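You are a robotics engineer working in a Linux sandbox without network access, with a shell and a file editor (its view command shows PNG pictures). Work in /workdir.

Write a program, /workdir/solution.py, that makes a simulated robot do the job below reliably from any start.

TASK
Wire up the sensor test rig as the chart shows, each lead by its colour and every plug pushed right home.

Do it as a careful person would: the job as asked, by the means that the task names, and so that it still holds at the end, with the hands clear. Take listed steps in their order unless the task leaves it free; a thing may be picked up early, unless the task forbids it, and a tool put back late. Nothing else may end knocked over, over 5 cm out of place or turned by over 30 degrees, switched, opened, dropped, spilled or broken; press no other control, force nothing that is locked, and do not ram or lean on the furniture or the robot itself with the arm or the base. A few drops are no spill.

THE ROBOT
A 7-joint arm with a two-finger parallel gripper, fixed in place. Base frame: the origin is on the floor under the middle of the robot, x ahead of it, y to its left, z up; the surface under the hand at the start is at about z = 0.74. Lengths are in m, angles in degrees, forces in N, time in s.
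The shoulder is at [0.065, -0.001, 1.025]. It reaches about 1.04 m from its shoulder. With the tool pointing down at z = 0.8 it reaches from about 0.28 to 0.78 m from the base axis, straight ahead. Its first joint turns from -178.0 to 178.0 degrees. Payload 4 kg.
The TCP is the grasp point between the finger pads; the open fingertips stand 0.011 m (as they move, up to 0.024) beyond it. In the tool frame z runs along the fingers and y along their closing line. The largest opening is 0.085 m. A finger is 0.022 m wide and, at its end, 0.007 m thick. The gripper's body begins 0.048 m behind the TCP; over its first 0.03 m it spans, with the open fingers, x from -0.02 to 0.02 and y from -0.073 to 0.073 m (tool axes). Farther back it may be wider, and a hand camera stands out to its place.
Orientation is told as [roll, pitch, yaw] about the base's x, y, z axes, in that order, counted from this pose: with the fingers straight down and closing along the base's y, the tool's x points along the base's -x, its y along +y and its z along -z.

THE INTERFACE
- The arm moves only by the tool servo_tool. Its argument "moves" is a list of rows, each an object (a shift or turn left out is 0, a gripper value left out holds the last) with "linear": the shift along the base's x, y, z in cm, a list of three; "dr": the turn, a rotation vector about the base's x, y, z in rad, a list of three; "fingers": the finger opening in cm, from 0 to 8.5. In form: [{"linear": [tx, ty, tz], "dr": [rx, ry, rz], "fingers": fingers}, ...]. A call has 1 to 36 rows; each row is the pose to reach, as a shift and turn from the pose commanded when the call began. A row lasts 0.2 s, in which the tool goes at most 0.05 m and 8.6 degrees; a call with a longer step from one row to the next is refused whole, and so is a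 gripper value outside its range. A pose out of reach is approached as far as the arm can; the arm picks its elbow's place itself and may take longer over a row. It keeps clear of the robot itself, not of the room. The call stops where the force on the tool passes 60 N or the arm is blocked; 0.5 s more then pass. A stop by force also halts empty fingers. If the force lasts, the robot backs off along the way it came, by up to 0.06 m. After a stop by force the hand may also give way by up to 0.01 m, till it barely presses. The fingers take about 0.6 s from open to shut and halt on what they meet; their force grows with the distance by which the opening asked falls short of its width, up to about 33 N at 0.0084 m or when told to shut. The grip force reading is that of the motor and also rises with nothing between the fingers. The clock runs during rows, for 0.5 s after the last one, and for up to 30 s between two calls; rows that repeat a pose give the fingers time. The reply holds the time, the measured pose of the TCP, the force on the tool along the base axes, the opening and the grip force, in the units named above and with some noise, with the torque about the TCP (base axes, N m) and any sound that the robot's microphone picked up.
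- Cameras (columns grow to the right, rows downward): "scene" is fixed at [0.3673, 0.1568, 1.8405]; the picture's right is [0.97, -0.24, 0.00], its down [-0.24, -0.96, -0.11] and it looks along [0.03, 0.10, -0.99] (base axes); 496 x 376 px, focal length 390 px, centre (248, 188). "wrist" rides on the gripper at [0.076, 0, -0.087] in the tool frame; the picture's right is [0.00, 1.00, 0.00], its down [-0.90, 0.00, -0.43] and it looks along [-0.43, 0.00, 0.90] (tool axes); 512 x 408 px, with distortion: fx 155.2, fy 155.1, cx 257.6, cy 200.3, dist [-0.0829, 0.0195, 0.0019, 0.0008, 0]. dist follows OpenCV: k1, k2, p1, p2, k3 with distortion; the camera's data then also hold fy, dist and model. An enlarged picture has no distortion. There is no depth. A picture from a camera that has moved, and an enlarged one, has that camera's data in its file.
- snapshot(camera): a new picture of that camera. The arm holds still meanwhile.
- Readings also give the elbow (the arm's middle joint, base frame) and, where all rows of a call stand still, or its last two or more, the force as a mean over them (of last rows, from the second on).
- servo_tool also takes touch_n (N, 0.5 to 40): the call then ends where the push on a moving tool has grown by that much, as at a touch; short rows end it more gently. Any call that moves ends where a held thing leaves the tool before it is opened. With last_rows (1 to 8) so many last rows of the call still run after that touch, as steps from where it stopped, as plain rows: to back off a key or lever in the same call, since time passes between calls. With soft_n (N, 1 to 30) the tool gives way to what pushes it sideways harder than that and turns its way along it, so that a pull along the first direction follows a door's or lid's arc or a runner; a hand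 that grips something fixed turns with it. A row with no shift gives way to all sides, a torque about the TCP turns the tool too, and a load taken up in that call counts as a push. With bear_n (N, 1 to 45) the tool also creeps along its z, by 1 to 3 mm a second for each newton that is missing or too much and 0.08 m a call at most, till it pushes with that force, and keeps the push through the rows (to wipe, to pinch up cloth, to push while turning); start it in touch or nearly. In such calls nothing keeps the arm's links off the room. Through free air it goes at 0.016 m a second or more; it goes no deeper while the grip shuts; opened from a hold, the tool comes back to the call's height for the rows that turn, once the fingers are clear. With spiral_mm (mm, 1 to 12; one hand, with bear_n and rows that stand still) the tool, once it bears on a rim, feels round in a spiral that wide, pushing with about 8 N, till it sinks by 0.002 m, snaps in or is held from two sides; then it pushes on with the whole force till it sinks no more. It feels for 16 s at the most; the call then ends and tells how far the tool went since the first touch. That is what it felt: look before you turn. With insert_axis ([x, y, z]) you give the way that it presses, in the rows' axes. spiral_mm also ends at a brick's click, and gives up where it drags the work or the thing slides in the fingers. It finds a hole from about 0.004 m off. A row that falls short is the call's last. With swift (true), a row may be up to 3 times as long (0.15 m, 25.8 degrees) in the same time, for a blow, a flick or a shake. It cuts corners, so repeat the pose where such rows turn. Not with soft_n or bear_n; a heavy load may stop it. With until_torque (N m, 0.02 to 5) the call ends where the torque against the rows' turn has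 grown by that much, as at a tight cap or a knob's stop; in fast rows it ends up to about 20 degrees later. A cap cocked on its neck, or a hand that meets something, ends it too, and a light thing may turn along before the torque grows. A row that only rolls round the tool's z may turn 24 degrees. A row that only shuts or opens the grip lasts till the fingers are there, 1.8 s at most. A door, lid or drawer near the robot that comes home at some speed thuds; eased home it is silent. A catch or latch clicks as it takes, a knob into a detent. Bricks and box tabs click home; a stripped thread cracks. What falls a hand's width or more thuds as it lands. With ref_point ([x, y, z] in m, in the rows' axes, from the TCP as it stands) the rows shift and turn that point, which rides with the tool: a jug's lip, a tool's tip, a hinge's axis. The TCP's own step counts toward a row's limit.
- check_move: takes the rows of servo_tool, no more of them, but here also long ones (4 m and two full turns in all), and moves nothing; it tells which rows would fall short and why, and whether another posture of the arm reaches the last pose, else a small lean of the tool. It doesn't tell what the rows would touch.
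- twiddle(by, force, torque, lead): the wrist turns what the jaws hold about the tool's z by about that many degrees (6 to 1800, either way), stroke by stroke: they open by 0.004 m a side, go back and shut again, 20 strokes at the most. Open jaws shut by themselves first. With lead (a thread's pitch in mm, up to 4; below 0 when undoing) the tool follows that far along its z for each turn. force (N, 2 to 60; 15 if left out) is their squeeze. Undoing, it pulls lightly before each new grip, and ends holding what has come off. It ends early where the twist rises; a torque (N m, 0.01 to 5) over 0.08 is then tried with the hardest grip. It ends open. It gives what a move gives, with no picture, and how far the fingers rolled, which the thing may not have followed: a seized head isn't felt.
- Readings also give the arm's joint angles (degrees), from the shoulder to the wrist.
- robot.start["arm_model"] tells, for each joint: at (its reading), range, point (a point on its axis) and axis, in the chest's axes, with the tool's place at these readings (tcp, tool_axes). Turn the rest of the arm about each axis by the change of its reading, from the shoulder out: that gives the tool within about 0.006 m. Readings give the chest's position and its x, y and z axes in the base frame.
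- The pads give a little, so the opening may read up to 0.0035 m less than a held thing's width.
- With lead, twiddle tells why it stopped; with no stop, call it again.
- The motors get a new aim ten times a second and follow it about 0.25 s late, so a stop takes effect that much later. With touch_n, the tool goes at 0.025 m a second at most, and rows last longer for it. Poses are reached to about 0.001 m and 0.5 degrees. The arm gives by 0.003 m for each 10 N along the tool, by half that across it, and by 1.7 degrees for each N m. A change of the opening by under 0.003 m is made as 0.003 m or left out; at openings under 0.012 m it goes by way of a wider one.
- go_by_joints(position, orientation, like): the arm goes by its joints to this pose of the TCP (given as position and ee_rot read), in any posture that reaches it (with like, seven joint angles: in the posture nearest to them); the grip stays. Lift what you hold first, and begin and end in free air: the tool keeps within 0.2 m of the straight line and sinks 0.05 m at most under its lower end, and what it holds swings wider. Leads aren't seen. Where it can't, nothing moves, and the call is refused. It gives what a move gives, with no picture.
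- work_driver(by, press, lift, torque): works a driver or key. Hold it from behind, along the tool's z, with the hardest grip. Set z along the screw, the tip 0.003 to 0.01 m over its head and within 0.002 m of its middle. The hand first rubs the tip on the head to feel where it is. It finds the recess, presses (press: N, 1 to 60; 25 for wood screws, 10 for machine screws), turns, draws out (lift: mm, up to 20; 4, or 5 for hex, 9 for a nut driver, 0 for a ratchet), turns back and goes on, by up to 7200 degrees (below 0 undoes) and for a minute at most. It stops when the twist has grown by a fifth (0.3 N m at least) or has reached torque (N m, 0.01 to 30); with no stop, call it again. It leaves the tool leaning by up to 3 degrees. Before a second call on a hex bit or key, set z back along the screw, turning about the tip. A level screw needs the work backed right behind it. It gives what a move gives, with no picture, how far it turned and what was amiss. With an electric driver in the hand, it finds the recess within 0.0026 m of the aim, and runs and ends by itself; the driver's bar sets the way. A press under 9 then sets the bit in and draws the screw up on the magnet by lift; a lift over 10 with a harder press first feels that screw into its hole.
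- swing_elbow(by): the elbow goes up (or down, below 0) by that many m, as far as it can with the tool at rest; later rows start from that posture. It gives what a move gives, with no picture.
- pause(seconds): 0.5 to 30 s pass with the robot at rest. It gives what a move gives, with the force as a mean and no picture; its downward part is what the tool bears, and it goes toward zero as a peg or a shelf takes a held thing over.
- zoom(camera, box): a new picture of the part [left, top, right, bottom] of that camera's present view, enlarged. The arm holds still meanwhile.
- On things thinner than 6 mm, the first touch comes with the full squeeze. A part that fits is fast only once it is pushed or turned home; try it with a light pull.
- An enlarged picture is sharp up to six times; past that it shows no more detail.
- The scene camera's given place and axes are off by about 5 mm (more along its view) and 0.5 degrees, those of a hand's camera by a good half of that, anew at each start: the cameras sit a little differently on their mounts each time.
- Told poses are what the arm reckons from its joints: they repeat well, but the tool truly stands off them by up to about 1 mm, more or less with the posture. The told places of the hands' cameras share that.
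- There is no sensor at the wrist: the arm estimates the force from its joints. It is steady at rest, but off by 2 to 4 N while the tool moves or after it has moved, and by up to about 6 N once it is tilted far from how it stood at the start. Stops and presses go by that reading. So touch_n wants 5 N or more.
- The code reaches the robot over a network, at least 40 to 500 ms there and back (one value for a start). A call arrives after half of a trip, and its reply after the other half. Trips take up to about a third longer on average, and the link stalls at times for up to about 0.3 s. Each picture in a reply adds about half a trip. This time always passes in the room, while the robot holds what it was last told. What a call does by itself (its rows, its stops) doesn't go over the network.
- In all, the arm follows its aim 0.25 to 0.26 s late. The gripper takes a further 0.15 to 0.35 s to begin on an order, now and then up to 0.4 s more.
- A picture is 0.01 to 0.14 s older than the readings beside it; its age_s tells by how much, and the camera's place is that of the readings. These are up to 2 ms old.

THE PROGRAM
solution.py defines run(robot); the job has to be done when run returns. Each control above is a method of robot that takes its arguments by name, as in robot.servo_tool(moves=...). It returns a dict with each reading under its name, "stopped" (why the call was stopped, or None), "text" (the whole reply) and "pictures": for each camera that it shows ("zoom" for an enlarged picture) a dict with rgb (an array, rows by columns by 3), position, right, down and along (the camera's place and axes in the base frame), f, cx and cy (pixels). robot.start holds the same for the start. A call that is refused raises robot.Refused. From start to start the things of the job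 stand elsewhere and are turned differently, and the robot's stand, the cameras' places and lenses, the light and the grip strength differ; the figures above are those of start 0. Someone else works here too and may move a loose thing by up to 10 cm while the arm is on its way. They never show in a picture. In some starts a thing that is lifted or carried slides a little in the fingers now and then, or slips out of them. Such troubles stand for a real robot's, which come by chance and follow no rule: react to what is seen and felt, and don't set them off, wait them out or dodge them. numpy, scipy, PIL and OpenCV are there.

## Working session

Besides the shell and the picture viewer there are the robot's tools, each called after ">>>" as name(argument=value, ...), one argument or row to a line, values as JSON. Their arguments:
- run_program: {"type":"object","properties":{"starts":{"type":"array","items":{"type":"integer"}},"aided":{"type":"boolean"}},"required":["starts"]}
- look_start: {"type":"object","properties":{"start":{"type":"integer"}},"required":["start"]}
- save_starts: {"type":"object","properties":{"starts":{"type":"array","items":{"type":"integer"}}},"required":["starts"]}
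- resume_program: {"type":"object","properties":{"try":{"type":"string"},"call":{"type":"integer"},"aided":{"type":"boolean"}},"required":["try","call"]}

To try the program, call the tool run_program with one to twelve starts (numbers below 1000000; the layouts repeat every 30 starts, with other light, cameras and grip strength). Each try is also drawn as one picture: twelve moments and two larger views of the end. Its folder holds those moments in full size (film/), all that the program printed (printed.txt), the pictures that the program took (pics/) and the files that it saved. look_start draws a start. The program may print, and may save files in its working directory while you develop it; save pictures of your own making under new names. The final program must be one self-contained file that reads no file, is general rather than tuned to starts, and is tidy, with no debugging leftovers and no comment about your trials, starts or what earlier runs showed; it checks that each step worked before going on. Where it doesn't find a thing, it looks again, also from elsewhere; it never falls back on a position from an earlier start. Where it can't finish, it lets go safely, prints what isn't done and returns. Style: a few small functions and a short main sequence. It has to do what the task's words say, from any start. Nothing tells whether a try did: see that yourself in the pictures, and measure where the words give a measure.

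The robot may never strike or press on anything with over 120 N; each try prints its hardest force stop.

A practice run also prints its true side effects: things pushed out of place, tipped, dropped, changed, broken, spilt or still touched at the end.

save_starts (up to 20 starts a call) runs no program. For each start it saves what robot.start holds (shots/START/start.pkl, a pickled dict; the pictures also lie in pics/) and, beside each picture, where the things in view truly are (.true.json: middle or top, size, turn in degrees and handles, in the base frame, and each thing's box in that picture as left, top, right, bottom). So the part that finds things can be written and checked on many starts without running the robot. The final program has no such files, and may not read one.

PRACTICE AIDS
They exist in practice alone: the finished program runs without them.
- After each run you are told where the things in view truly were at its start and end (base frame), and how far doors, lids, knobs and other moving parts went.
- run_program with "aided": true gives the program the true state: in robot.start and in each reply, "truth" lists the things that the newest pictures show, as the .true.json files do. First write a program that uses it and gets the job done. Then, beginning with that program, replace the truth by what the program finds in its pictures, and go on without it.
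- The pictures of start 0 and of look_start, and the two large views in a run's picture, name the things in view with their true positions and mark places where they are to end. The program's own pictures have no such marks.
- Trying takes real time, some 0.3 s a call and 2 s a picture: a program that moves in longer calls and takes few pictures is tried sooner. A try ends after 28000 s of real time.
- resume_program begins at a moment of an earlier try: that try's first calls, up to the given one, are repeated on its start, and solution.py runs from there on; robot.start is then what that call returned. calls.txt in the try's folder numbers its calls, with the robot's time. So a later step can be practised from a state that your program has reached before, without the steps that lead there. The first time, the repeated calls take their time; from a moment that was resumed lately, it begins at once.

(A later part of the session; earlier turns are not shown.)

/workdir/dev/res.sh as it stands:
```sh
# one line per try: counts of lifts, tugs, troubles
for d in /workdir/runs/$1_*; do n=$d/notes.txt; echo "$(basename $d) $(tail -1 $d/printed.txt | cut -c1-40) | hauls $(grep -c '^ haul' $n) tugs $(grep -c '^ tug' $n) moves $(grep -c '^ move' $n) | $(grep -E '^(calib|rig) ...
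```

>>> run_program(
  starts=[70,100,109,50,51,52,53,54,55,56,57,58],
  aided=false,
)

```text
start 70: the program ran to its end; ended at 2431 s after 871 calls; force stops 0; side effects: none; picture: runs/036_start70/film.png
truly, at the start (base frame, m): blue lead middle [0.376, -0.317, 0.743]; blue plug middle [0.486, -0.258, 0.744], turned -87.0 degrees; blue plug middle [0.492, -0.362, 0.744], turned -87.0 degrees; yellow lead middle [0.339, 0.126, 0.743]; yellow plug middle [0.403, 0.235, 0.746], turned -55.0 degrees; yellow plug middle [0.463, 0.15, 0.746], turned -55.0 degrees; green lead middle [0.373, -0.142, 0.744]; green plug middle [0.479, -0.075, 0.746], turned -82.0 degrees; green plug middle [0.495, -0.178, 0.746], turned -82.0 degrees; white lead middle [0.364, -0.056, 0.743]; white plug middle [0.486, -0.03, 0.744], turned -103.0 degrees; white plug middle [0.462, -0.132, 0.744], turned -103.0 degrees; red lead middle [0.263, -0.325, 0.743]; red plug middle [0.383, -0.29, 0.746], turned -97.0 degrees; red plug middle [0.368, -0.392, 0.745], turned -98.0 degrees
truly, at the end (base frame, m): blue lead middle [0.417, 0.056, 0.763]; blue plug middle [0.521, 0.155, 0.782], turned -90.0 degrees; blue plug middle [0.521, -0.045, 0.782], turned -90.0 degrees; yellow lead middle [0.413, -0.012, 0.76]; yellow plug middle [0.524, 0.055, 0.781], turned -90.0 degrees; yellow plug middle [0.524, -0.085, 0.781], turned -90.0 degrees; green lead middle [0.417, -0.207, 0.759]; green plug middle [0.524, -0.125, 0.781], turned -90.0 degrees; green plug middle [0.524, -0.285, 0.781], turned -90.0 degrees; white lead middle [0.418, -0.263, 0.761]; white plug middle [0.521, -0.165, 0.782], turned -90.0 degrees; white plug middle [0.521, -0.363, 0.782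], turned -90.0 degrees; red lead middle [0.424, -0.327, 0.764]; red plug middle [0.521, -0.205, 0.782], turned -90.0 degrees; red plug middle [0.521, -0.45, 0.782], turned -90.0 degrees; parcel tape roll middle [0.53, -0.82, 0.764], turned 90.0 degrees
All ten plugs are home.

start 100: the program ran to its end; ended at 3007 s after 1010 calls; force stops 0; side effects: none; picture: runs/036_start100/film.png
truly, at the start (base frame, m): blue lead middle [0.376, -0.317, 0.743]; blue plug middle [0.486, -0.258, 0.744], turned -87.0 degrees; blue plug middle [0.492, -0.362, 0.744], turned -87.0 degrees; yellow lead middle [0.339, 0.126, 0.743]; yellow plug middle [0.403, 0.235, 0.746], turned -55.0 degrees; yellow plug middle [0.463, 0.15, 0.746], turned -55.0 degrees; green lead middle [0.373, -0.142, 0.744]; green plug middle [0.479, -0.075, 0.746], turned -82.0 degrees; green plug middle [0.495, -0.178, 0.746], turned -82.0 degrees; white lead middle [0.364, -0.056, 0.743]; white plug middle [0.486, -0.03, 0.744], turned -103.0 degrees; white plug middle [0.462, -0.132, 0.744], turned -103.0 degrees; red lead middle [0.263, -0.325, 0.743]; red plug middle [0.383, -0.29, 0.746], turned -97.0 degrees; red plug middle [0.368, -0.392, 0.745], turned -98.0 degrees
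truly, at the end (base frame, m): blue lead middle [0.418, 0.055, 0.764]; blue plug middle [0.521, 0.155, 0.782], turned -90.0 degrees; blue plug middle [0.521, -0.045, 0.782], turned -90.0 degrees; yellow lead middle [0.413, -0.012, 0.761]; yellow plug middle [0.524, 0.055, 0.782], turned -90.0 degrees; yellow plug middle [0.524, -0.085, 0.782], turned -90.0 degrees; green lead middle [0.415, -0.205, 0.76]; green plug middle [0.524, -0.125, 0.782], turned -90.0 degrees; green plug middle [0.524, -0.285, 0.782], turned -90.0 degrees; white lead middle [0.418, -0.264, 0.76]; white plug middle [0.521, -0.165, 0.782], turned -90.0 degrees; white plug middle [0.521, -0.363, 0.782], turned -90.0 degrees; red lead middle [0.424, -0.327, 0.765]; red plug middle [0.521, -0.205, 0.783], turned -90.0 degrees; red plug middle [0.521, -0.45, 0.782], turned -90.0 degrees; parcel tape roll middle [0.53, -0.82, 0.764], turned 90.0 degrees
All ten plugs are home.

start 109: the program ran to its end; ended at 1844 s after 735 calls; force stops 0; side effects: none; picture: runs/036_start109/film.png
truly, at the start (base frame, m): blue lead middle [0.426, -0.005, 0.741]; blue plug middle [0.42, 0.117, 0.746], turned -24.0 degrees; blue plug middle [0.517, 0.08, 0.744], turned -22.0 degrees; yellow lead middle [0.293, 0.309, 0.743]; yellow plug middle [0.361, 0.415, 0.746], turned -57.0 degrees; yellow plug middle [0.418, 0.328, 0.746], turned -57.0 degrees; green lead middle [0.426, 0.117, 0.744]; green plug middle [0.47, 0.236, 0.746], turned -45.0 degrees; green plug middle [0.543, 0.162, 0.746], turned -45.0 degrees; white lead middle [0.374, 0.102, 0.745]; white plug middle [0.383, 0.227, 0.744], turned -28.0 degrees; white plug middle [0.473, 0.176, 0.744], turned -30.0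 degrees; red lead middle [0.586, -0.084, 0.743]; red plug middle [0.551, 0.036, 0.745], turned -8.0 degrees; red plug middle [0.654, 0.021, 0.745], turned -8.0 degrees
truly, at the end (base frame, m): blue lead middle [0.327, 0.335, 0.763]; blue plug middle [0.329, 0.478, 0.782], turned -45.0 degrees; blue plug middle [0.471, 0.337, 0.782], turned -45.0 degrees; yellow lead middle [0.372, 0.283, 0.76]; yellow plug middle [0.402, 0.409, 0.781], turned -45.0 degrees; yellow plug middle [0.501, 0.31, 0.781], turned -45.0 degrees; green lead middle [0.51, 0.148, 0.76]; green plug middle [0.529, 0.282, 0.782], turned -45.0 degrees; green plug middle [0.643, 0.169, 0.781], turned -45.0 degrees; white lead middle [0.553, 0.109, 0.76]; white plug middle [0.556, 0.252, 0.782], turned -45.0 degrees; white plug middle [0.696, 0.112, 0.782], turned -45.0 degrees; red lead middle [0.602, 0.068, 0.766]; red plug middle [0.584, 0.223, 0.783], turned -45.0 degrees; red plug middle [0.758, 0.05, 0.782], turned -45.0 degrees; parcel tape roll middle [1.025, -0.205, 0.764], turned 135.0 degrees
All ten plugs are home.

start 50: the program ran to its end; ended at 1752 s after 652 calls; force stops 0; side effects: none; picture: runs/036_start50/film.png
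truly, at the start (base frame, m): blue lead middle [0.515, 0.06, 0.744]; blue plug middle [0.536, 0.183, 0.744], turned -34.0 degrees; blue plug middle [0.621, 0.124, 0.744], turned -34.0 degrees; yellow lead middle [0.252, 0.264, 0.743]; yellow plug middle [0.32, 0.37, 0.746], turned -57.0 degrees; yellow plug middle [0.376, 0.282, 0.746], turned -58.0 degrees; green lead middle [0.479, 0.12, 0.743]; green plug middle [0.524, 0.239, 0.746], turned -45.0 degrees; green plug middle [0.597, 0.165, 0.746], turned -45.0 degrees; white lead middle [0.387, 0.239, 0.743]; white plug middle [0.416, 0.36, 0.744], turned -38.0 degrees; white plug middle [0.498, 0.297, 0.744], turned -38.0 degrees; red lead middle [0.611, -0.08, 0.743]; red plug middle [0.701, 0.006, 0.745], turned -71.0 degrees; red plug middle [0.735, -0.092, 0.745], turned -71.0 degrees; wiring chart middle [0.808, 0.458, 0.873], turned -48.0 degrees
truly, at the end (base frame, m): blue lead middle [0.397, 0.335, 0.763]; blue plug middle [0.4, 0.478, 0.782], turned -45.0 degrees; blue plug middle [0.542, 0.336, 0.782], turned -45.0 degrees; yellow lead middle [0.445, 0.281, 0.761]; yellow plug middle [0.473, 0.409, 0.782], turned -45.0 degrees; yellow plug middle [0.572, 0.31, 0.782], turned -45.0 degrees; green lead middle [0.58, 0.149, 0.759]; green plug middle [0.601, 0.282, 0.782], turned -45.0 degrees; green plug middle [0.714, 0.169, 0.782], turned -45.0 degrees; white lead middle [0.623, 0.108, 0.763]; white plug middle [0.627, 0.252, 0.782], turned -45.0 degrees; white plug middle [0.767, 0.112, 0.782], turned -45.0 degrees; red lead middle [0.674, 0.069, 0.761]; red plug middle [0.655, 0.223, 0.782], turned -45.0 degrees; red plug middle [0.828, 0.05, 0.782], turned -45.0 degrees; parcel tape roll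 middle [1.096, -0.205, 0.764], turned 135.0 degrees
All ten plugs are home.

start 51: the program ran to its end; ended at 2285 s after 807 calls; force stops 0; side effects: none; picture: runs/036_start51/film.png
truly, at the start (base frame, m): blue lead middle [0.276, -0.319, 0.744]; blue plug middle [0.374, -0.242, 0.744], turned -75.0 degrees; blue plug middle [0.398, -0.342, 0.744], turned -77.0 degrees; yellow lead middle [0.29, -0.025, 0.744]; yellow plug middle [0.396, 0.043, 0.746], turned -81.0 degrees; yellow plug middle [0.411, -0.06, 0.746], turned -81.0 degrees; green lead middle [0.345, -0.279, 0.743]; green plug middle [0.454, -0.214, 0.746], turned -84.0 degrees; green plug middle [0.465, -0.318, 0.746], turned -84.0 degrees; white lead middle [0.389, -0.096, 0.743]; white plug middle [0.499, -0.038, 0.744], turned -87.0 degrees; white plug middle [0.504, -0.142, 0.744], turned -88.0 degrees; red lead middle [0.403, -0.641, 0.743]; red plug middle [0.474, -0.539, 0.745], turned -59.0 degrees; red plug middle [0.527, -0.628, 0.745], turned -59.0 degrees
truly, at the end (base frame, m): blue lead middle [0.418, -0.044, 0.763]; blue plug middle [0.521, 0.055, 0.782], turned -90.0 degrees; blue plug middle [0.521, -0.145, 0.782], turned -90.0 degrees; yellow lead middle [0.414, -0.115, 0.76]; yellow plug middle [0.524, -0.045, 0.782], turned -90.0 degrees; yellow plug middle [0.524, -0.185, 0.782], turned -90.0 degrees; green lead middle [0.418, -0.302, 0.766]; green plug middle [0.524, -0.225, 0.782], turned -90.0 degrees; green plug middle [0.524, -0.385, 0.782], turned -90.0 degrees; white lead middle [0.42, -0.374, 0.762]; white plug middle [0.521, -0.265, 0.782], turned -90.0 degrees; white plug middle [0.521, -0.463, 0.782], turned -90.0 degrees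; red lead middle [0.427, -0.419, 0.766]; red plug middle [0.521, -0.305, 0.782], turned -90.0 degrees; red plug middle [0.521, -0.55, 0.782], turned -90.0 degrees; parcel tape roll middle [0.53, -0.92, 0.764], turned 90.0 degrees
All ten plugs are home.

start 52: the program ran to its end; ended at 2113 s after 811 calls; force stops 0; side effects: none; picture: runs/036_start52/film.png
truly, at the start (base frame, m): blue lead middle [0.475, 0.092, 0.743]; blue plug middle [0.452, 0.214, 0.744], turned -18.0 degrees; blue plug middle [0.554, 0.188, 0.744], turned -14.0 degrees; yellow lead middle [0.297, 0.359, 0.743]; yellow plug middle [0.327, 0.481, 0.746], turned -38.0 degrees; yellow plug middle [0.409, 0.417, 0.746], turned -38.0 degrees; green lead middle [0.399, 0.172, 0.744]; green plug middle [0.422, 0.305, 0.746], turned -30.0 degrees; green plug middle [0.503, 0.229, 0.746], turned -31.0 degrees; white lead middle [0.343, 0.316, 0.743]; white plug middle [0.351, 0.441, 0.744], turned -28.0 degrees; white plug middle [0.442, 0.39, 0.744], turned -29.0 degrees; red lead middle [0.601, 0.077, 0.743]; red plug middle [0.649, 0.192, 0.745], turned -47.0 degrees; red plug middle [0.72, 0.116, 0.745], turned -47.0 degrees
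truly, at the end (base frame, m): blue lead middle [0.327, 0.406, 0.762]; blue plug middle [0.33, 0.549, 0.782], turned -45.0 degrees; blue plug middle [0.471, 0.407, 0.782], turned -45.0 degrees; yellow lead middle [0.359, 0.395, 0.761]; yellow plug middle [0.403, 0.48, 0.782], turned -45.0 degrees; yellow plug middle [0.501, 0.381, 0.782], turned -45.0 degrees; green lead middle [0.511, 0.217, 0.76]; green plug middle [0.53, 0.353, 0.782], turned -45.0 degrees; green plug middle [0.643, 0.24, 0.782], turned -45.0 degrees; white lead middle [0.552, 0.179, 0.763]; white plug middle [0.556, 0.322, 0.782], turned -45.0 degrees; white plug middle [0.696, 0.182, 0.782], turned -45.0 degrees; red lead middle [0.603, 0.139, 0.762]; red plug middle [0.584, 0.294, 0.781], turned -45.0 degrees; red plug middle [0.757, 0.121, 0.782], turned -45.0 degrees; parcel tape roll middle [1.025, -0.134, 0.764], turned 135.0 degrees
Interrupted: the arm fell short of its goal
All ten plugs are home.

start 53: the program ran to its end; ended at 1763 s after 686 calls; force stops 0; side effects: none; picture: runs/036_start53/film.png
truly, at the start (base frame, m): blue lead middle [0.443, 0.132, 0.743]; blue plug middle [0.474, 0.252, 0.744], turned -33.0 degrees; blue plug middle [0.556, 0.188, 0.744], turned -39.0 degrees; yellow lead middle [0.207, 0.466, 0.743]; yellow plug middle [0.252, 0.584, 0.746], turned -45.0 degrees; yellow plug middle [0.325, 0.51, 0.746], turned -45.0 degrees; green lead middle [0.443, 0.157, 0.744]; green plug middle [0.433, 0.277, 0.746], turned -26.0 degrees; green plug middle [0.536, 0.251, 0.746], turned -22.0 degrees; white lead middle [0.317, 0.299, 0.743]; white plug middle [0.353, 0.418, 0.744], turned -42.0 degrees; white plug middle [0.431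, 0.349, 0.744], turned -42.0 degrees; red lead middle [0.561, 0.047, 0.743]; red plug middle [0.604, 0.164, 0.745], turned -45.0 degrees; red plug middle [0.678, 0.091, 0.745], turned -45.0 degrees
truly, at the end (base frame, m): blue lead middle [0.327, 0.406, 0.763]; blue plug middle [0.329, 0.549, 0.782], turned -45.0 degrees; blue plug middle [0.471, 0.407, 0.782], turned -45.0 degrees; yellow lead middle [0.371, 0.355, 0.759]; yellow plug middle [0.402, 0.48, 0.781], turned -45.0 degrees; yellow plug middle [0.501, 0.381, 0.781], turned -45.0 degrees; green lead middle [0.51, 0.219, 0.759]; green plug middle [0.53, 0.353, 0.782], turned -45.0 degrees; green plug middle [0.643, 0.24, 0.782], turned -45.0 degrees; white lead middle [0.554, 0.18, 0.76]; white plug middle [0.556, 0.322, 0.782], turned -45.0 degrees; white plug middle [0.696, 0.182, 0.782], turned -45.0 degrees; red lead middle [0.602, 0.139, 0.762]; red plug middle [0.584, 0.294, 0.781], turned -45.0 degrees; red plug middle [0.757, 0.121, 0.781], turned -45.0 degrees; parcel tape roll middle [1.025, -0.134, 0.764], turned 135.0 degrees
All ten plugs are home.

start 54: the program ran to its end; ended at 1966 s after 711 calls; force stops 0; side effects: none; picture: runs/036_start54/film.png
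truly, at the start (base frame, m): blue lead middle [0.526, 0.066, 0.743]; blue plug middle [0.577, 0.178, 0.744], turned -50.0 degrees; blue plug middle [0.646, 0.1, 0.744], turned -48.0 degrees; yellow lead middle [0.263, 0.346, 0.743]; yellow plug middle [0.369, 0.413, 0.746], turned -82.0 degrees; yellow plug middle [0.384, 0.31, 0.746], turned -82.0 degrees; green lead middle [0.492, 0.096, 0.744]; green plug middle [0.548, 0.209, 0.746], turned -50.0 degrees; green plug middle [0.614, 0.129, 0.746], turned -52.0 degrees; white lead middle [0.361, 0.045, 0.74]; white plug middle [0.43, 0.147, 0.744], turned -59.0 degrees; white plug middle [0.485, 0.059, 0.746], turned -60.0 degrees; red lead middle [0.709, -0.099, 0.743]; red plug middle [0.776, 0.006, 0.745], turned -57.0 degrees; red plug middle [0.832, -0.082, 0.745], turned -57.0 degrees
truly, at the end (base frame, m): blue lead middle [0.398, 0.263, 0.764]; blue plug middle [0.4, 0.407, 0.782], turned -45.0 degrees; blue plug middle [0.542, 0.266, 0.782], turned -45.0 degrees; yellow lead middle [0.446, 0.209, 0.761]; yellow plug middle [0.473, 0.339, 0.782], turned -45.0 degrees; yellow plug middle [0.572, 0.24, 0.782], turned -45.0 degrees; green lead middle [0.578, 0.079, 0.76]; green plug middle [0.6, 0.211, 0.782], turned -45.0 degrees; green plug middle [0.714, 0.098, 0.782], turned -45.0 degrees; white lead middle [0.624, 0.038, 0.76]; white plug middle [0.627, 0.181, 0.782], turned -45.0 degrees; white plug middle [0.767, 0.041, 0.782], turned -45.0 degrees; red lead middle [0.673, -0.002, 0.765]; red plug middle [0.655, 0.153, 0.782], turned -45.0 degrees; red plug middle [0.828, -0.02, 0.782], turned -45.0 degrees; wiring chart middle [0.833, 0.308, 0.873], turned -57.0 degrees
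All ten plugs are home.

start 55: the program ran to its end; ended at 1880 s after 769 calls; force stops 0; side effects: none; picture: runs/036_start55/film.png
truly, at the start (base frame, m): blue lead middle [0.402, 0.155, 0.741]; blue plug middle [0.467, 0.274, 0.744], turned -52.0 degrees; blue plug middle [0.523, 0.159, 0.745], turned -59.0 degrees; yellow lead middle [0.19, 0.378, 0.742]; yellow plug middle [0.226, 0.5, 0.746], turned -36.0 degrees; yellow plug middle [0.301, 0.433, 0.746], turned -42.0 degrees; green lead middle [0.536, 0.166, 0.743]; green plug middle [0.574, 0.286, 0.746], turned -42.0 degrees; green plug middle [0.653, 0.216, 0.746], turned -43.0 degrees; white lead middle [0.301, 0.326, 0.743]; white plug middle [0.366, 0.432, 0.744], turned -53.0 degrees; white plug middle [0.424, 0.346, 0.744], turned -57.0 degrees; red lead middle [0.696, 0.044, 0.743]; red plug middle [0.696, 0.169, 0.745], turned -25.0 degrees; red plug middle [0.791, 0.125, 0.745], turned -25.0 degrees
truly, at the end (base frame, m): blue lead middle [0.363, 0.439, 0.763]; blue plug middle [0.365, 0.584, 0.782], turned -45.0 degrees; blue plug middle [0.506, 0.443, 0.782], turned -45.0 degrees; yellow lead middle [0.407, 0.389, 0.76]; yellow plug middle [0.438, 0.516, 0.782], turned -45.0 degrees; yellow plug middle [0.537, 0.416, 0.781], turned -45.0 degrees; green lead middle [0.547, 0.252, 0.759]; green plug middle [0.565, 0.388, 0.782], turned -45.0 degrees; green plug middle [0.678, 0.275, 0.782], turned -45.0 degrees; white lead middle [0.588, 0.214, 0.763]; white plug middle [0.591, 0.358, 0.782], turned -45.0 degrees; white plug middle [0.731, 0.218, 0.782], turned -45.0 degrees; red lead middle [0.638, 0.175, 0.763]; red plug middle [0.62, 0.33, 0.782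], turned -45.0 degrees; red plug middle [0.793, 0.156, 0.782], turned -45.0 degrees; parcel tape roll middle [1.061, -0.099, 0.764], turned 135.0 degrees
All ten plugs are home.

start 56: the program ran to its end; ended at 1681 s after 648 calls; force stops 0; side effects: none; picture: runs/036_start56/film.png
truly, at the start (base frame, m): blue lead middle [0.531, 0.069, 0.745]; blue plug middle [0.546, 0.198, 0.744], turned -31.0 degrees; blue plug middle [0.631, 0.134, 0.744], turned -26.0 degrees; yellow lead middle [0.179, 0.306, 0.741]; yellow plug middle [0.272, 0.391, 0.746], turned -72.0 degrees; yellow plug middle [0.304, 0.292, 0.746], turned -72.0 degrees; green lead middle [0.575, 0.061, 0.743]; green plug middle [0.603, 0.183, 0.746], turned -37.0 degrees; green plug middle [0.686, 0.12, 0.746], turned -37.0 degrees; white lead middle [0.487, 0.17, 0.743]; white plug middle [0.502, 0.292, 0.744], turned -30.0 degrees; white plug middle [0.592, 0.24, 0.744], turned -30.0 degrees; red lead middle [0.768, -0.106, 0.743]; red plug middle [0.762, 0.019, 0.745], turned -22.0 degrees; red plug middle [0.859, -0.02, 0.745], turned -22.0 degrees
truly, at the end (base frame, m): blue lead middle [0.398, 0.334, 0.763]; blue plug middle [0.4, 0.478, 0.782], turned -45.0 degrees; blue plug middle [0.542, 0.337, 0.782], turned -45.0 degrees; yellow lead middle [0.442, 0.284, 0.76]; yellow plug middle [0.473, 0.409, 0.781], turned -45.0 degrees; yellow plug middle [0.572, 0.31, 0.781], turned -45.0 degrees; green lead middle [0.582, 0.146, 0.759]; green plug middle [0.6, 0.282, 0.782], turned -45.0 degrees; green plug middle [0.714, 0.169, 0.781], turned -45.0 degrees; white lead middle [0.623, 0.109, 0.762]; white plug middle [0.627, 0.252, 0.782], turned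 -45.0 degrees; white plug middle [0.767, 0.112, 0.782], turned -45.0 degrees; red lead middle [0.673, 0.068, 0.763]; red plug middle [0.655, 0.223, 0.781], turned -45.0 degrees; red plug middle [0.828, 0.05, 0.781], turned -45.0 degrees; parcel tape roll middle [1.096, -0.205, 0.764], turned 135.0 degrees
All ten plugs are home.

start 57: the program ran to its end; ended at 1794 s after 692 calls; force stops 0; side effects: none; picture: runs/036_start57/film.png
truly, at the start (base frame, m): blue lead middle [0.281, -0.191, 0.742]; blue plug middle [0.362, -0.097, 0.744], turned -65.0 degrees; blue plug middle [0.405, -0.191, 0.744], turned -65.0 degrees; yellow lead middle [0.351, 0.26, 0.743]; yellow plug middle [0.477, 0.253, 0.746], turned -118.0 degrees; yellow plug middle [0.428, 0.161, 0.746], turned -118.0 degrees; green lead middle [0.367, -0.056, 0.746]; green plug middle [0.474, 0.006, 0.746], turned -84.0 degrees; green plug middle [0.484, -0.097, 0.746], turned -84.0 degrees; white lead middle [0.287, 0.057, 0.742]; white plug middle [0.406, 0.092, 0.744], turned -98.0 degrees; white plug middle [0.391, -0.011, 0.744], turned -98.0 degrees; red lead middle [0.329, -0.417, 0.743]; red plug middle [0.45, -0.388, 0.745], turned -101.0 degrees; red plug middle [0.43, -0.49, 0.745], turned -101.0 degrees
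truly, at the end (base frame, m): blue lead middle [0.417, 0.105, 0.764]; blue plug middle [0.521, 0.205, 0.782], turned -90.0 degrees; blue plug middle [0.521, 0.005, 0.782], turned -90.0 degrees; yellow lead middle [0.413, 0.038, 0.76]; yellow plug middle [0.524, 0.105, 0.781], turned -90.0 degrees; yellow plug middle [0.524, -0.035, 0.781], turned -90.0 degrees; green lead middle [0.416, -0.156, 0.761]; green plug middle [0.524, -0.075, 0.782], turned -90.0 degrees; green plug middle [0.524, -0.235, 0.782], turned -90.0 degrees; white lead middle [0.418, -0.215, 0.761]; white plug middle [0.521, -0.115, 0.782], turned -90.0 degrees; white plug middle [0.521, -0.313, 0.782], turned -90.0 degrees; red lead middle [0.424, -0.277, 0.766]; red plug middle [0.521, -0.155, 0.782], turned -90.0 degrees; red plug middle [0.521, -0.4, 0.782], turned -90.0 degrees; parcel tape roll middle [0.53, -0.77, 0.764], turned 90.0 degrees
All ten plugs are home.

start 58: the program ran to its end; ended at 1566 s after 635 calls; force stops 0; side effects: none; picture: runs/036_start58/film.png
truly, at the start (base frame, m): blue lead middle [0.528, 0.08, 0.743]; blue plug middle [0.549, 0.202, 0.744], turned -35.0 degrees; blue plug middle [0.635, 0.143, 0.744], turned -35.0 degrees; yellow lead middle [0.286, 0.316, 0.743]; yellow plug middle [0.314, 0.429, 0.746], turned -30.0 degrees; yellow plug middle [0.404, 0.377, 0.746], turned -30.0 degrees; green lead middle [0.367, 0.189, 0.744]; green plug middle [0.432, 0.303, 0.746], turned -63.0 degrees; green plug middle [0.48, 0.211, 0.746], turned -63.0 degrees; white lead middle [0.323, 0.101, 0.742]; white plug middle [0.312, 0.225, 0.744], turned -20.0 degrees; white plug middle [0.41, 0.19, 0.744], turned -20.0 degrees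; red lead middle [0.669, -0.069, 0.743]; red plug middle [0.639, 0.053, 0.745], turned -11.0 degrees; red plug middle [0.742, 0.033, 0.745], turned -11.0 degrees
truly, at the end (base frame, m): blue lead middle [0.292, 0.37, 0.763]; blue plug middle [0.294, 0.514, 0.782], turned -45.0 degrees; blue plug middle [0.435, 0.372, 0.782], turned -45.0 degrees; yellow lead middle [0.327, 0.332, 0.76]; yellow plug middle [0.367, 0.445, 0.781], turned -45.0 degrees; yellow plug middle [0.466, 0.346, 0.781], turned -45.0 degrees; green lead middle [0.487, 0.175, 0.762]; green plug middle [0.494, 0.318, 0.782], turned -45.0 degrees; green plug middle [0.607, 0.204, 0.781], turned -45.0 degrees; white lead middle [0.517, 0.145, 0.761]; white plug middle [0.52, 0.287, 0.782], turned -45.0 degrees; white plug middle [0.661, 0.147, 0.782], turned -45.0 degrees; red lead middle [0.567, 0.104, 0.765]; red plug middle [0.549, 0.259, 0.782], turned -45.0 degrees; red plug middle [0.722, 0.086, 0.782], turned -45.0 degrees; parcel tape roll middle [0.99, -0.17, 0.764], turned 135.0 degrees
All ten plugs are home.
```

```bash
cd /workdir; cp -r src dev/src_036; sh dev/res.sh 036; grep -c "work " runs/036_*/notes.txt; grep -h -A3 "^  push" runs/036_*/notes.txt | grep -B1 -A2 "^  work" | head -60; grep -h "spiral" runs/036_*/notes.txt; grep -n -B12 -A8 "^  short" runs/036_start52/notes.txt | cut -c1-200
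```

```text
036_start100 All ten plugs are home. | hauls 11 tugs 1 moves 20 | 2.105 10  z 739.99 |  3 something is in the way of the fingers at the green plug;
036_start109 All ten plugs are home. | hauls 4 tugs 0 moves 15 | 2.092 10  z 740.63 | 
036_start50 All ten plugs are home. | hauls 3 tugs 0 moves 13 | 2.311 10  z 740.36 | 
036_start51 All ten plugs are home. | hauls 6 tugs 1 moves 17 | 2.025 10  z 740.38 |  1 the fingers did not close on the white plug's sides; 1 the plug could not be carried all the way; 1 the plug slipped out of the fingers;
036_start52 All ten plugs are home. | hauls 7 tugs 0 moves 15 | 1.978 10  z 739.86 | 
036_start53 All ten plugs are home. | hauls 5 tugs 0 moves 13 | 1.856 10  z 739.47 | 
036_start54 All ten plugs are home. | hauls 6 tugs 0 moves 13 | 2.307 10  z 739.52 | 
036_start55 All ten plugs are home. | hauls 1 tugs 0 moves 20 | 2.012 10  z 739.9 |  1 the plug has slid in the fingers; 1 the white lead can't be reached;
036_start56 All ten plugs are home. | hauls 3 tugs 0 moves 13 | 2.11 10  z 739.24 | 
036_start57 All ten plugs are home. | hauls 3 tugs 0 moves 14 | 2.333 10  z 740.02 | 
036_start58 All ten plugs are home. | hauls 3 tugs 0 moves 12 | 1.89 10  z 739.94 | 
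036_start70 All ten plugs are home. | hauls 9 tugs 0 moves 17 | 2.12 10  z 739.99 |  1 the plug has slid in the fingers;
runs/036_start100/notes.txt:14
runs/036_start109/notes.txt:10
runs/036_start50/notes.txt:11
runs/036_start51/notes.txt:11
runs/036_start52/notes.txt:12
runs/036_start53/notes.txt:11
runs/036_start54/notes.txt:11
runs/036_start55/notes.txt:10
runs/036_start56/notes.txt:11
runs/036_start57/notes.txt:12
runs/036_start58/notes.txt:11
runs/036_start70/notes.txt:10
  push True None -3.7 [-4.2  -0.31  1.8 ]
  work True peak [-6.3  -1.11 -0.2 ] adv [ 3.9   0.01 -0.5 ] sent [9.   0.69 2.52]
  seat RADIO 0.8 [-0.87 -0.02  0.  ]
loose [] b0.98(-99,518,-10) b0.93(-78,422,10) y0.90(-63,279,35) y0.78(-124,364,35) g0.83(-94,-106,-15) r0.95(-74,-291,-10) r0.90(-80,-401,-0)
--
  push True None -4.2 [-3.1  0.3 -0.1]
  work True peak [-6.7  -0.61 -0.3 ] adv [ 3.9   0.21 -0.1 ] sent [ 9.   -0.52  1.83]
  seat LAN 2 0.76 [0.99 0.28 0.  ]
loose [] b0.99(-99,518,-10) b0.94(-77,422,10) y0.90(-63,279,35) y0.77(-124,364,35) r0.94(-74,-291,-10) r0.90(-80,-402,-0)
--
  push True None -5.3 [ 1.5 -0.7 -1.2]
  work True peak [-9.6   0.69 -1.6 ] adv [5.5  0.21 0.2 ] sent [12.    0.2   2.96]
  seat LAN 1 0.73 [-0.25  0.2   0.  ]
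loose [] b0.99(-99,518,-10) b0.95(-77,422,10) r0.94(-74,-291,-10) r0.90(-80,-401,-0)
--
  push True None -3.6 [-2.4  1.   1.7]
  work True peak [-10.2   -0.21  -1.7 ] adv [3.9  0.11 0.  ] sent [9.   0.14 2.34]
  seat DC IN 0.83 [ 0.46 -0.37  0.  ]
loose [] 
--
  push True None -3.4 [ 2.19  0.21 -3.8 ]
  work True peak [-18.74  -0.22  -0.2 ] adv [5.3  0.36 0.5 ] sent [18.    3.88  5.55]
  seat RECEIVER 0.85 [ 0.77 -0.12  0.  ]
loose [] b0.91(-113,404,-30) b0.78(-97,327,-0) y0.93(-65,208,5) y0.79(-78,288,-10) w0.86(-90,-166,-5)
--
  push True None -3.9 [-3.9 -1.  -1.7]
  work True peak [-17.2    0.61  -0.9 ] adv [ 6.  -0.2 -0.1] sent [21.    2.05  5.93]
  seat RECEIVER 0.9 [ 0.87 -0.09  0.  ]
loose [] b0.93(-57,397,-10) b0.91(-67,338,25) y0.95(-89,426,15) y0.95(-97,504,-5) w0.86(-93,-164,-5)
--
  push True None -3.2 [-2.97  0.71  2.1 ]
  work True peak [-5.38 -1.26 -1.3 ] adv [ 4.45 -0.36  0.1 ] sent [ 9.   -0.84  2.04]
  seat USB 1 0.71 [1.25 0.04 0.  ]
loose [] b0.75(-79,186,-5) g0.89(-83,-278,-15) g0.83(-89,-341,15) w0.97(-90,392,-15) w0.82(-81,326,15) r0.95(-25,-200,-5) r0.93(-30,-302,-0)
--
  push True None -3.8 [-2.83  0.71  1.9 ]
  work True peak [-8.27  0.37  1.3 ] adv [4.67 0.27 0.1 ] sent [12.    1.5   4.07]
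  seat RECEIVER 0.8 [0.08 0.3  0.  ]
loose [] w0.79(-100,-184,-5)
--
  push True None -3.5 [-1.98  1.98 -0.4 ]
  work True peak [-9.4   0.65  2.3 ] adv [ 3.61 -0.36 -0.2 ] sent [ 9.  -0.5  2.7]
  seat DC IN 0.83 [ 0.49 -0.06  0.  ]
loose [] 
--
  push True None -4.5 [-1.49 -0.21 -1.2 ]
  work True peak [-9.47  1.57 -0.6 ] adv [5.02 0.34 0.6 ] sent [12.    2.43  2.39]
  seat RECEIVER 0.86 [0.37 0.24 0.  ]
loose [] g0.95(-71,425,10) g0.76(-117,310,25) w0.91(-87,-139,-15) r0.95(-41,-375,-15) r0.94(-18,-271,-10)
--
  push True None -4.1 [-3.25  1.    2.5 ]
  work True peak [-7.22 -2.11 -0.9 ] adv [ 4.17  0.2  -0.1 ] sent [9.   0.73 2.82]
  seat DC IN 0.79 [ 0.23 -0.05  0.  ]
loose [] 
--
  push True None -5.0 [-3.  -0.5  2.2]
  work False peak [-26.1   -1.02  -1.9 ] adv [ 5.4 -0.1 -0.6] sent [24.   -0.8   7.45]
  seat DC IN 0.84 [-3.02  0.28  0.  ]
  down None [0.45 0.08 0.35] [-0.3 -0.7  0.8]
--
88-  inhand 0.78 [-0.75  0.    0.72] -0.1 hole [0.   0.36 0.12]
89-  push True None -3.2 [-2.97  0.71  2.1 ]
90-  work True peak [-5.38 -1.26 -1.3 ] adv [ 4.45 -0.36  0.1 ] sent [ 9.   -0.84  2.04]
91-  seat USB 1 0.71 [1.25 0.04 0.  ]
92-loose [] b0.75(-79,186,-5) g0.89(-83,-278,-15) g0.83(-89,-341,15) w0.97(-90,392,-15) w0.82(-81,326,15) r0.95(-25,-200,-5) r0.93(-30,-302,-0)
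93-LEAD blue False None
94- move blue [-79.05 185.78] -5 -> [-45. 280.] cost -0.2 pitch 0 t 864.9
95-  hover 0.84 [ 50.4  43.  -10.   91.3   9.1  46.5 156.2]
96-  down None [0.1  0.46 0.04] [1.42 0.42 2.9 ]
97-  grip 0.016 [1.49 0.21 3.  ]
98-  carried None 0.016 [-0.14 -1.13  0.4 ] [-0.08 -0.16  0.03] [ 58.6  50.6 -11.9  77.8  11.1  52.9 152. ]
99-  down None [ 0.61 -0.83  0.8 ] [ 0.84 -3.54  2.8 ]
100:  short None [-0.    0.01  0.01] [69.0, 48.2, -13.6, 49.0, 7.6, 85.8, 146.7]
101-loose ['SCANNER', 'LAN 1'] b0.95(-43,282,20) g0.88(-83,-278,-15) g0.82(-89,-341,15) w0.96(-89,391,-15) w0.85(-80,326,15) r0.94(-25,-200,-5) r0.93(-30,-302,-0)
102-  seat SCANNER 0.01 [-1.02 -1.82  0.  ]
103-  seat LAN 1 0.76 [-0.03  0.37  0.  ]
104-loose [] b0.95(-43,283,20) y0.75(-70,243,40) g0.86(-89,-341,15) g0.81(-82,-279,-15) w0.98(-82,327,15) w0.93(-87,390,-15) r0.93(-30,-302,-0) r0.92(-27,-199,-5)
105-LEAD yellow False None
106- move yellow [-70.12 243.29] 40 -> SCANNER cost -9.9 pitch 15 t 997.7
107-  hover 0.85 [  51.3   39.1   -8.4  103.2   -4.1   24.9 -148.7]
108-  down None [-0.09  0.25  0.61] [ 1.56 -0.    2.  ]
```

```bash
cd /workdir; python - <<'E'
import glob,re,numpy as np
for f in sorted(glob.glob('/workdir/runs/036_*/notes.txt')):
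    L=open(f).read().splitlines(); out=[]
    for i,l in enumerate(L):
        if l.startswith('  regrip'):
            num=lambda s:[float(x) for x in re.findall(r'-?\d+\.\d*',s)]
            w=L[i+1]; 
            if not w.startswith('  work'): out.append('NOWORK '+l); continue
            b=[x for x in L[i-3:i] if x.startswith('  seat')]; a=L[i+2]
            v=num(w)
            out.append(f"{num(b[-1])[-3]:+.1f}>{num(a)[-3]:+.1f}({v[0]:.0f},{v[3]:.1f}{',S' if 'True' in w else ''})")
    print(f[14:26],len(out),' '.join(out))
E
```

```text
036_start100 10 +0.2>+0.6(-25,0.9) +0.3>+0.3(-24,0.7) +0.7>+0.9(-22,0.9) -0.3>+0.2(-24,1.6) +0.9>+1.0(-24,1.3) -0.2>+0.1(-23,0.8) +0.6>+0.8(-24,0.6) -0.8>+0.6(-26,2.1) -0.0>+0.4(-24,1.1) +0.2>+0.2(-23,0.5)
036_start109 10 +0.3>+0.6(-25,1.0) +0.0>-0.1(-24,1.6) +0.5>+0.4(-23,2.7) +0.1>-0.1(-25,1.1) +0.6>+0.1(-24,1.1) +0.1>+0.4(-22,1.2) +0.6>+0.3(-24,0.8) +0.5>-0.1(-26,1.7) +0.0>+0.7(-23,1.2) -0.1>+0.0(-25,0.7)
036_start50/ 10 +0.5>+0.9(-24,0.8) +0.3>+0.2(-26,1.5) +0.7>+0.8(-23,1.1) +0.4>+0.6(-28,1.1) -0.3>+0.6(-23,0.8) -0.0>+0.8(-26,1.2) +0.3>+0.1(-24,1.1) +0.3>+0.5(-23,0.8) +0.4>+1.3(-23,1.1) +0.2>+0.3(-24,0.6)
036_start51/ 10 +0.7>+0.9(-22,1.0) +0.4>+0.1(-24,1.0) +0.6>+0.5(-28,0.8) +0.4>+0.2(-26,0.8) +0.3>+0.7(-23,0.6) +0.6>+0.7(-24,1.0) -0.8>+0.6(-25,1.8) -0.7>+0.7(-22,2.4) +0.5>+0.5(-24,1.3) +0.2>+0.1(-22,1.0)
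036_start52/ 10 +1.9>+1.5(-23,1.1) +1.3>+1.1(-24,1.5) +1.3>+1.6(-22,1.1) +0.1>+0.6(-27,1.8) +0.4>+0.4(-22,1.3) -0.1>+1.0(-24,0.8) -0.6>-0.5(-26,1.5) +0.0>+0.6(-22,0.8) -0.1>+0.2(-23,1.0) -0.5>-0.6(-23,0.6)
036_start53/ 10 +1.4>+1.2(-23,1.0) +0.6>-0.3(-24,4.1) +0.9>+1.1(-27,1.6) +0.3>-0.0(-23,3.2) +0.8>+0.1(-23,1.6) +0.4>+0.1(-26,1.7) +0.5>-0.1(-24,2.6) +0.5>+0.1(-24,1.4) +0.5>+0.7(-24,1.4) -0.1>-0.7(-23,3.5)
036_start54/ 10 +1.0>+1.2(-27,1.2) +0.7>+0.5(-25,1.4) +1.2>+1.1(-23,0.9) +0.5>+0.7(-24,0.6) +0.8>+0.8(-23,0.6) +0.2>+0.6(-25,0.8) +0.4>+0.4(-24,0.3) +0.9>+0.9(-25,0.8) +0.3>+0.0(-23,0.8) +0.4>+0.2(-26,0.9)
036_start55/ 10 +1.4>+1.1(-23,0.7) +0.7>+0.7(-22,1.2) +1.0>+1.0(-23,1.2) +0.9>+0.2(-26,1.6) +0.4>+0.8(-22,1.1) +0.4>+0.4(-25,0.9) +0.1>-0.1(-25,0.8) +0.2>+0.3(-23,1.3) +0.3>+0.8(-27,0.8) +0.1>+0.2(-27,0.8)
036_start56/ 10 +0.8>+0.6(-24,2.1) +0.1>-0.4(-22,1.5) +1.1>+0.7(-23,1.0) +0.5>+0.2(-24,2.8) +0.5>+0.3(-22,1.3) +0.5>+0.3(-23,1.2) +0.4>-0.3(-26,2.4) +0.7>+0.2(-24,2.5) +0.3>+0.6(-24,1.0) +0.1>-0.0(-23,1.7)
036_start57/ 11 -3.0>-0.1(-5,2.8,S) +0.5>+0.4(-22,1.7) +0.2>-0.5(-26,1.8) +0.1>+0.5(-22,1.2) +0.1>-0.3(-22,2.0) +0.5>+0.0(-24,1.4) +0.6>+0.6(-22,1.4) +0.2>+0.4(-22,0.7) +0.5>+0.1(-24,1.4) +0.4>+0.3(-24,1.1) +0.4>+0.1(-27,1.0)
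036_start58/ 10 +0.7>+0.9(-24,1.8) +0.3>+0.0(-25,2.8) +1.0>+1.0(-22,1.2) -0.5>-0.3(-24,2.8) +0.6>+0.5(-25,2.6) +0.6>+0.5(-24,4.8) +0.3>+0.2(-23,4.5) +0.5>+0.1(-22,3.2) +0.6>+0.7(-25,1.1) +0.1>-0.5(-25,1.3)
036_start70/ 10 +1.0>+1.2(-22,0.9) +0.2>+0.3(-23,2.0) +0.7>+0.8(-25,1.6) +0.3>-0.4(-23,2.6) +0.4>-0.4(-23,2.6) +0.4>+0.6(-22,1.3) -0.1>-0.2(-22,1.4) -0.0>-0.5(-25,2.6) -0.1>-0.3(-24,4.3) -0.7>-0.8(-22,1.0)
```

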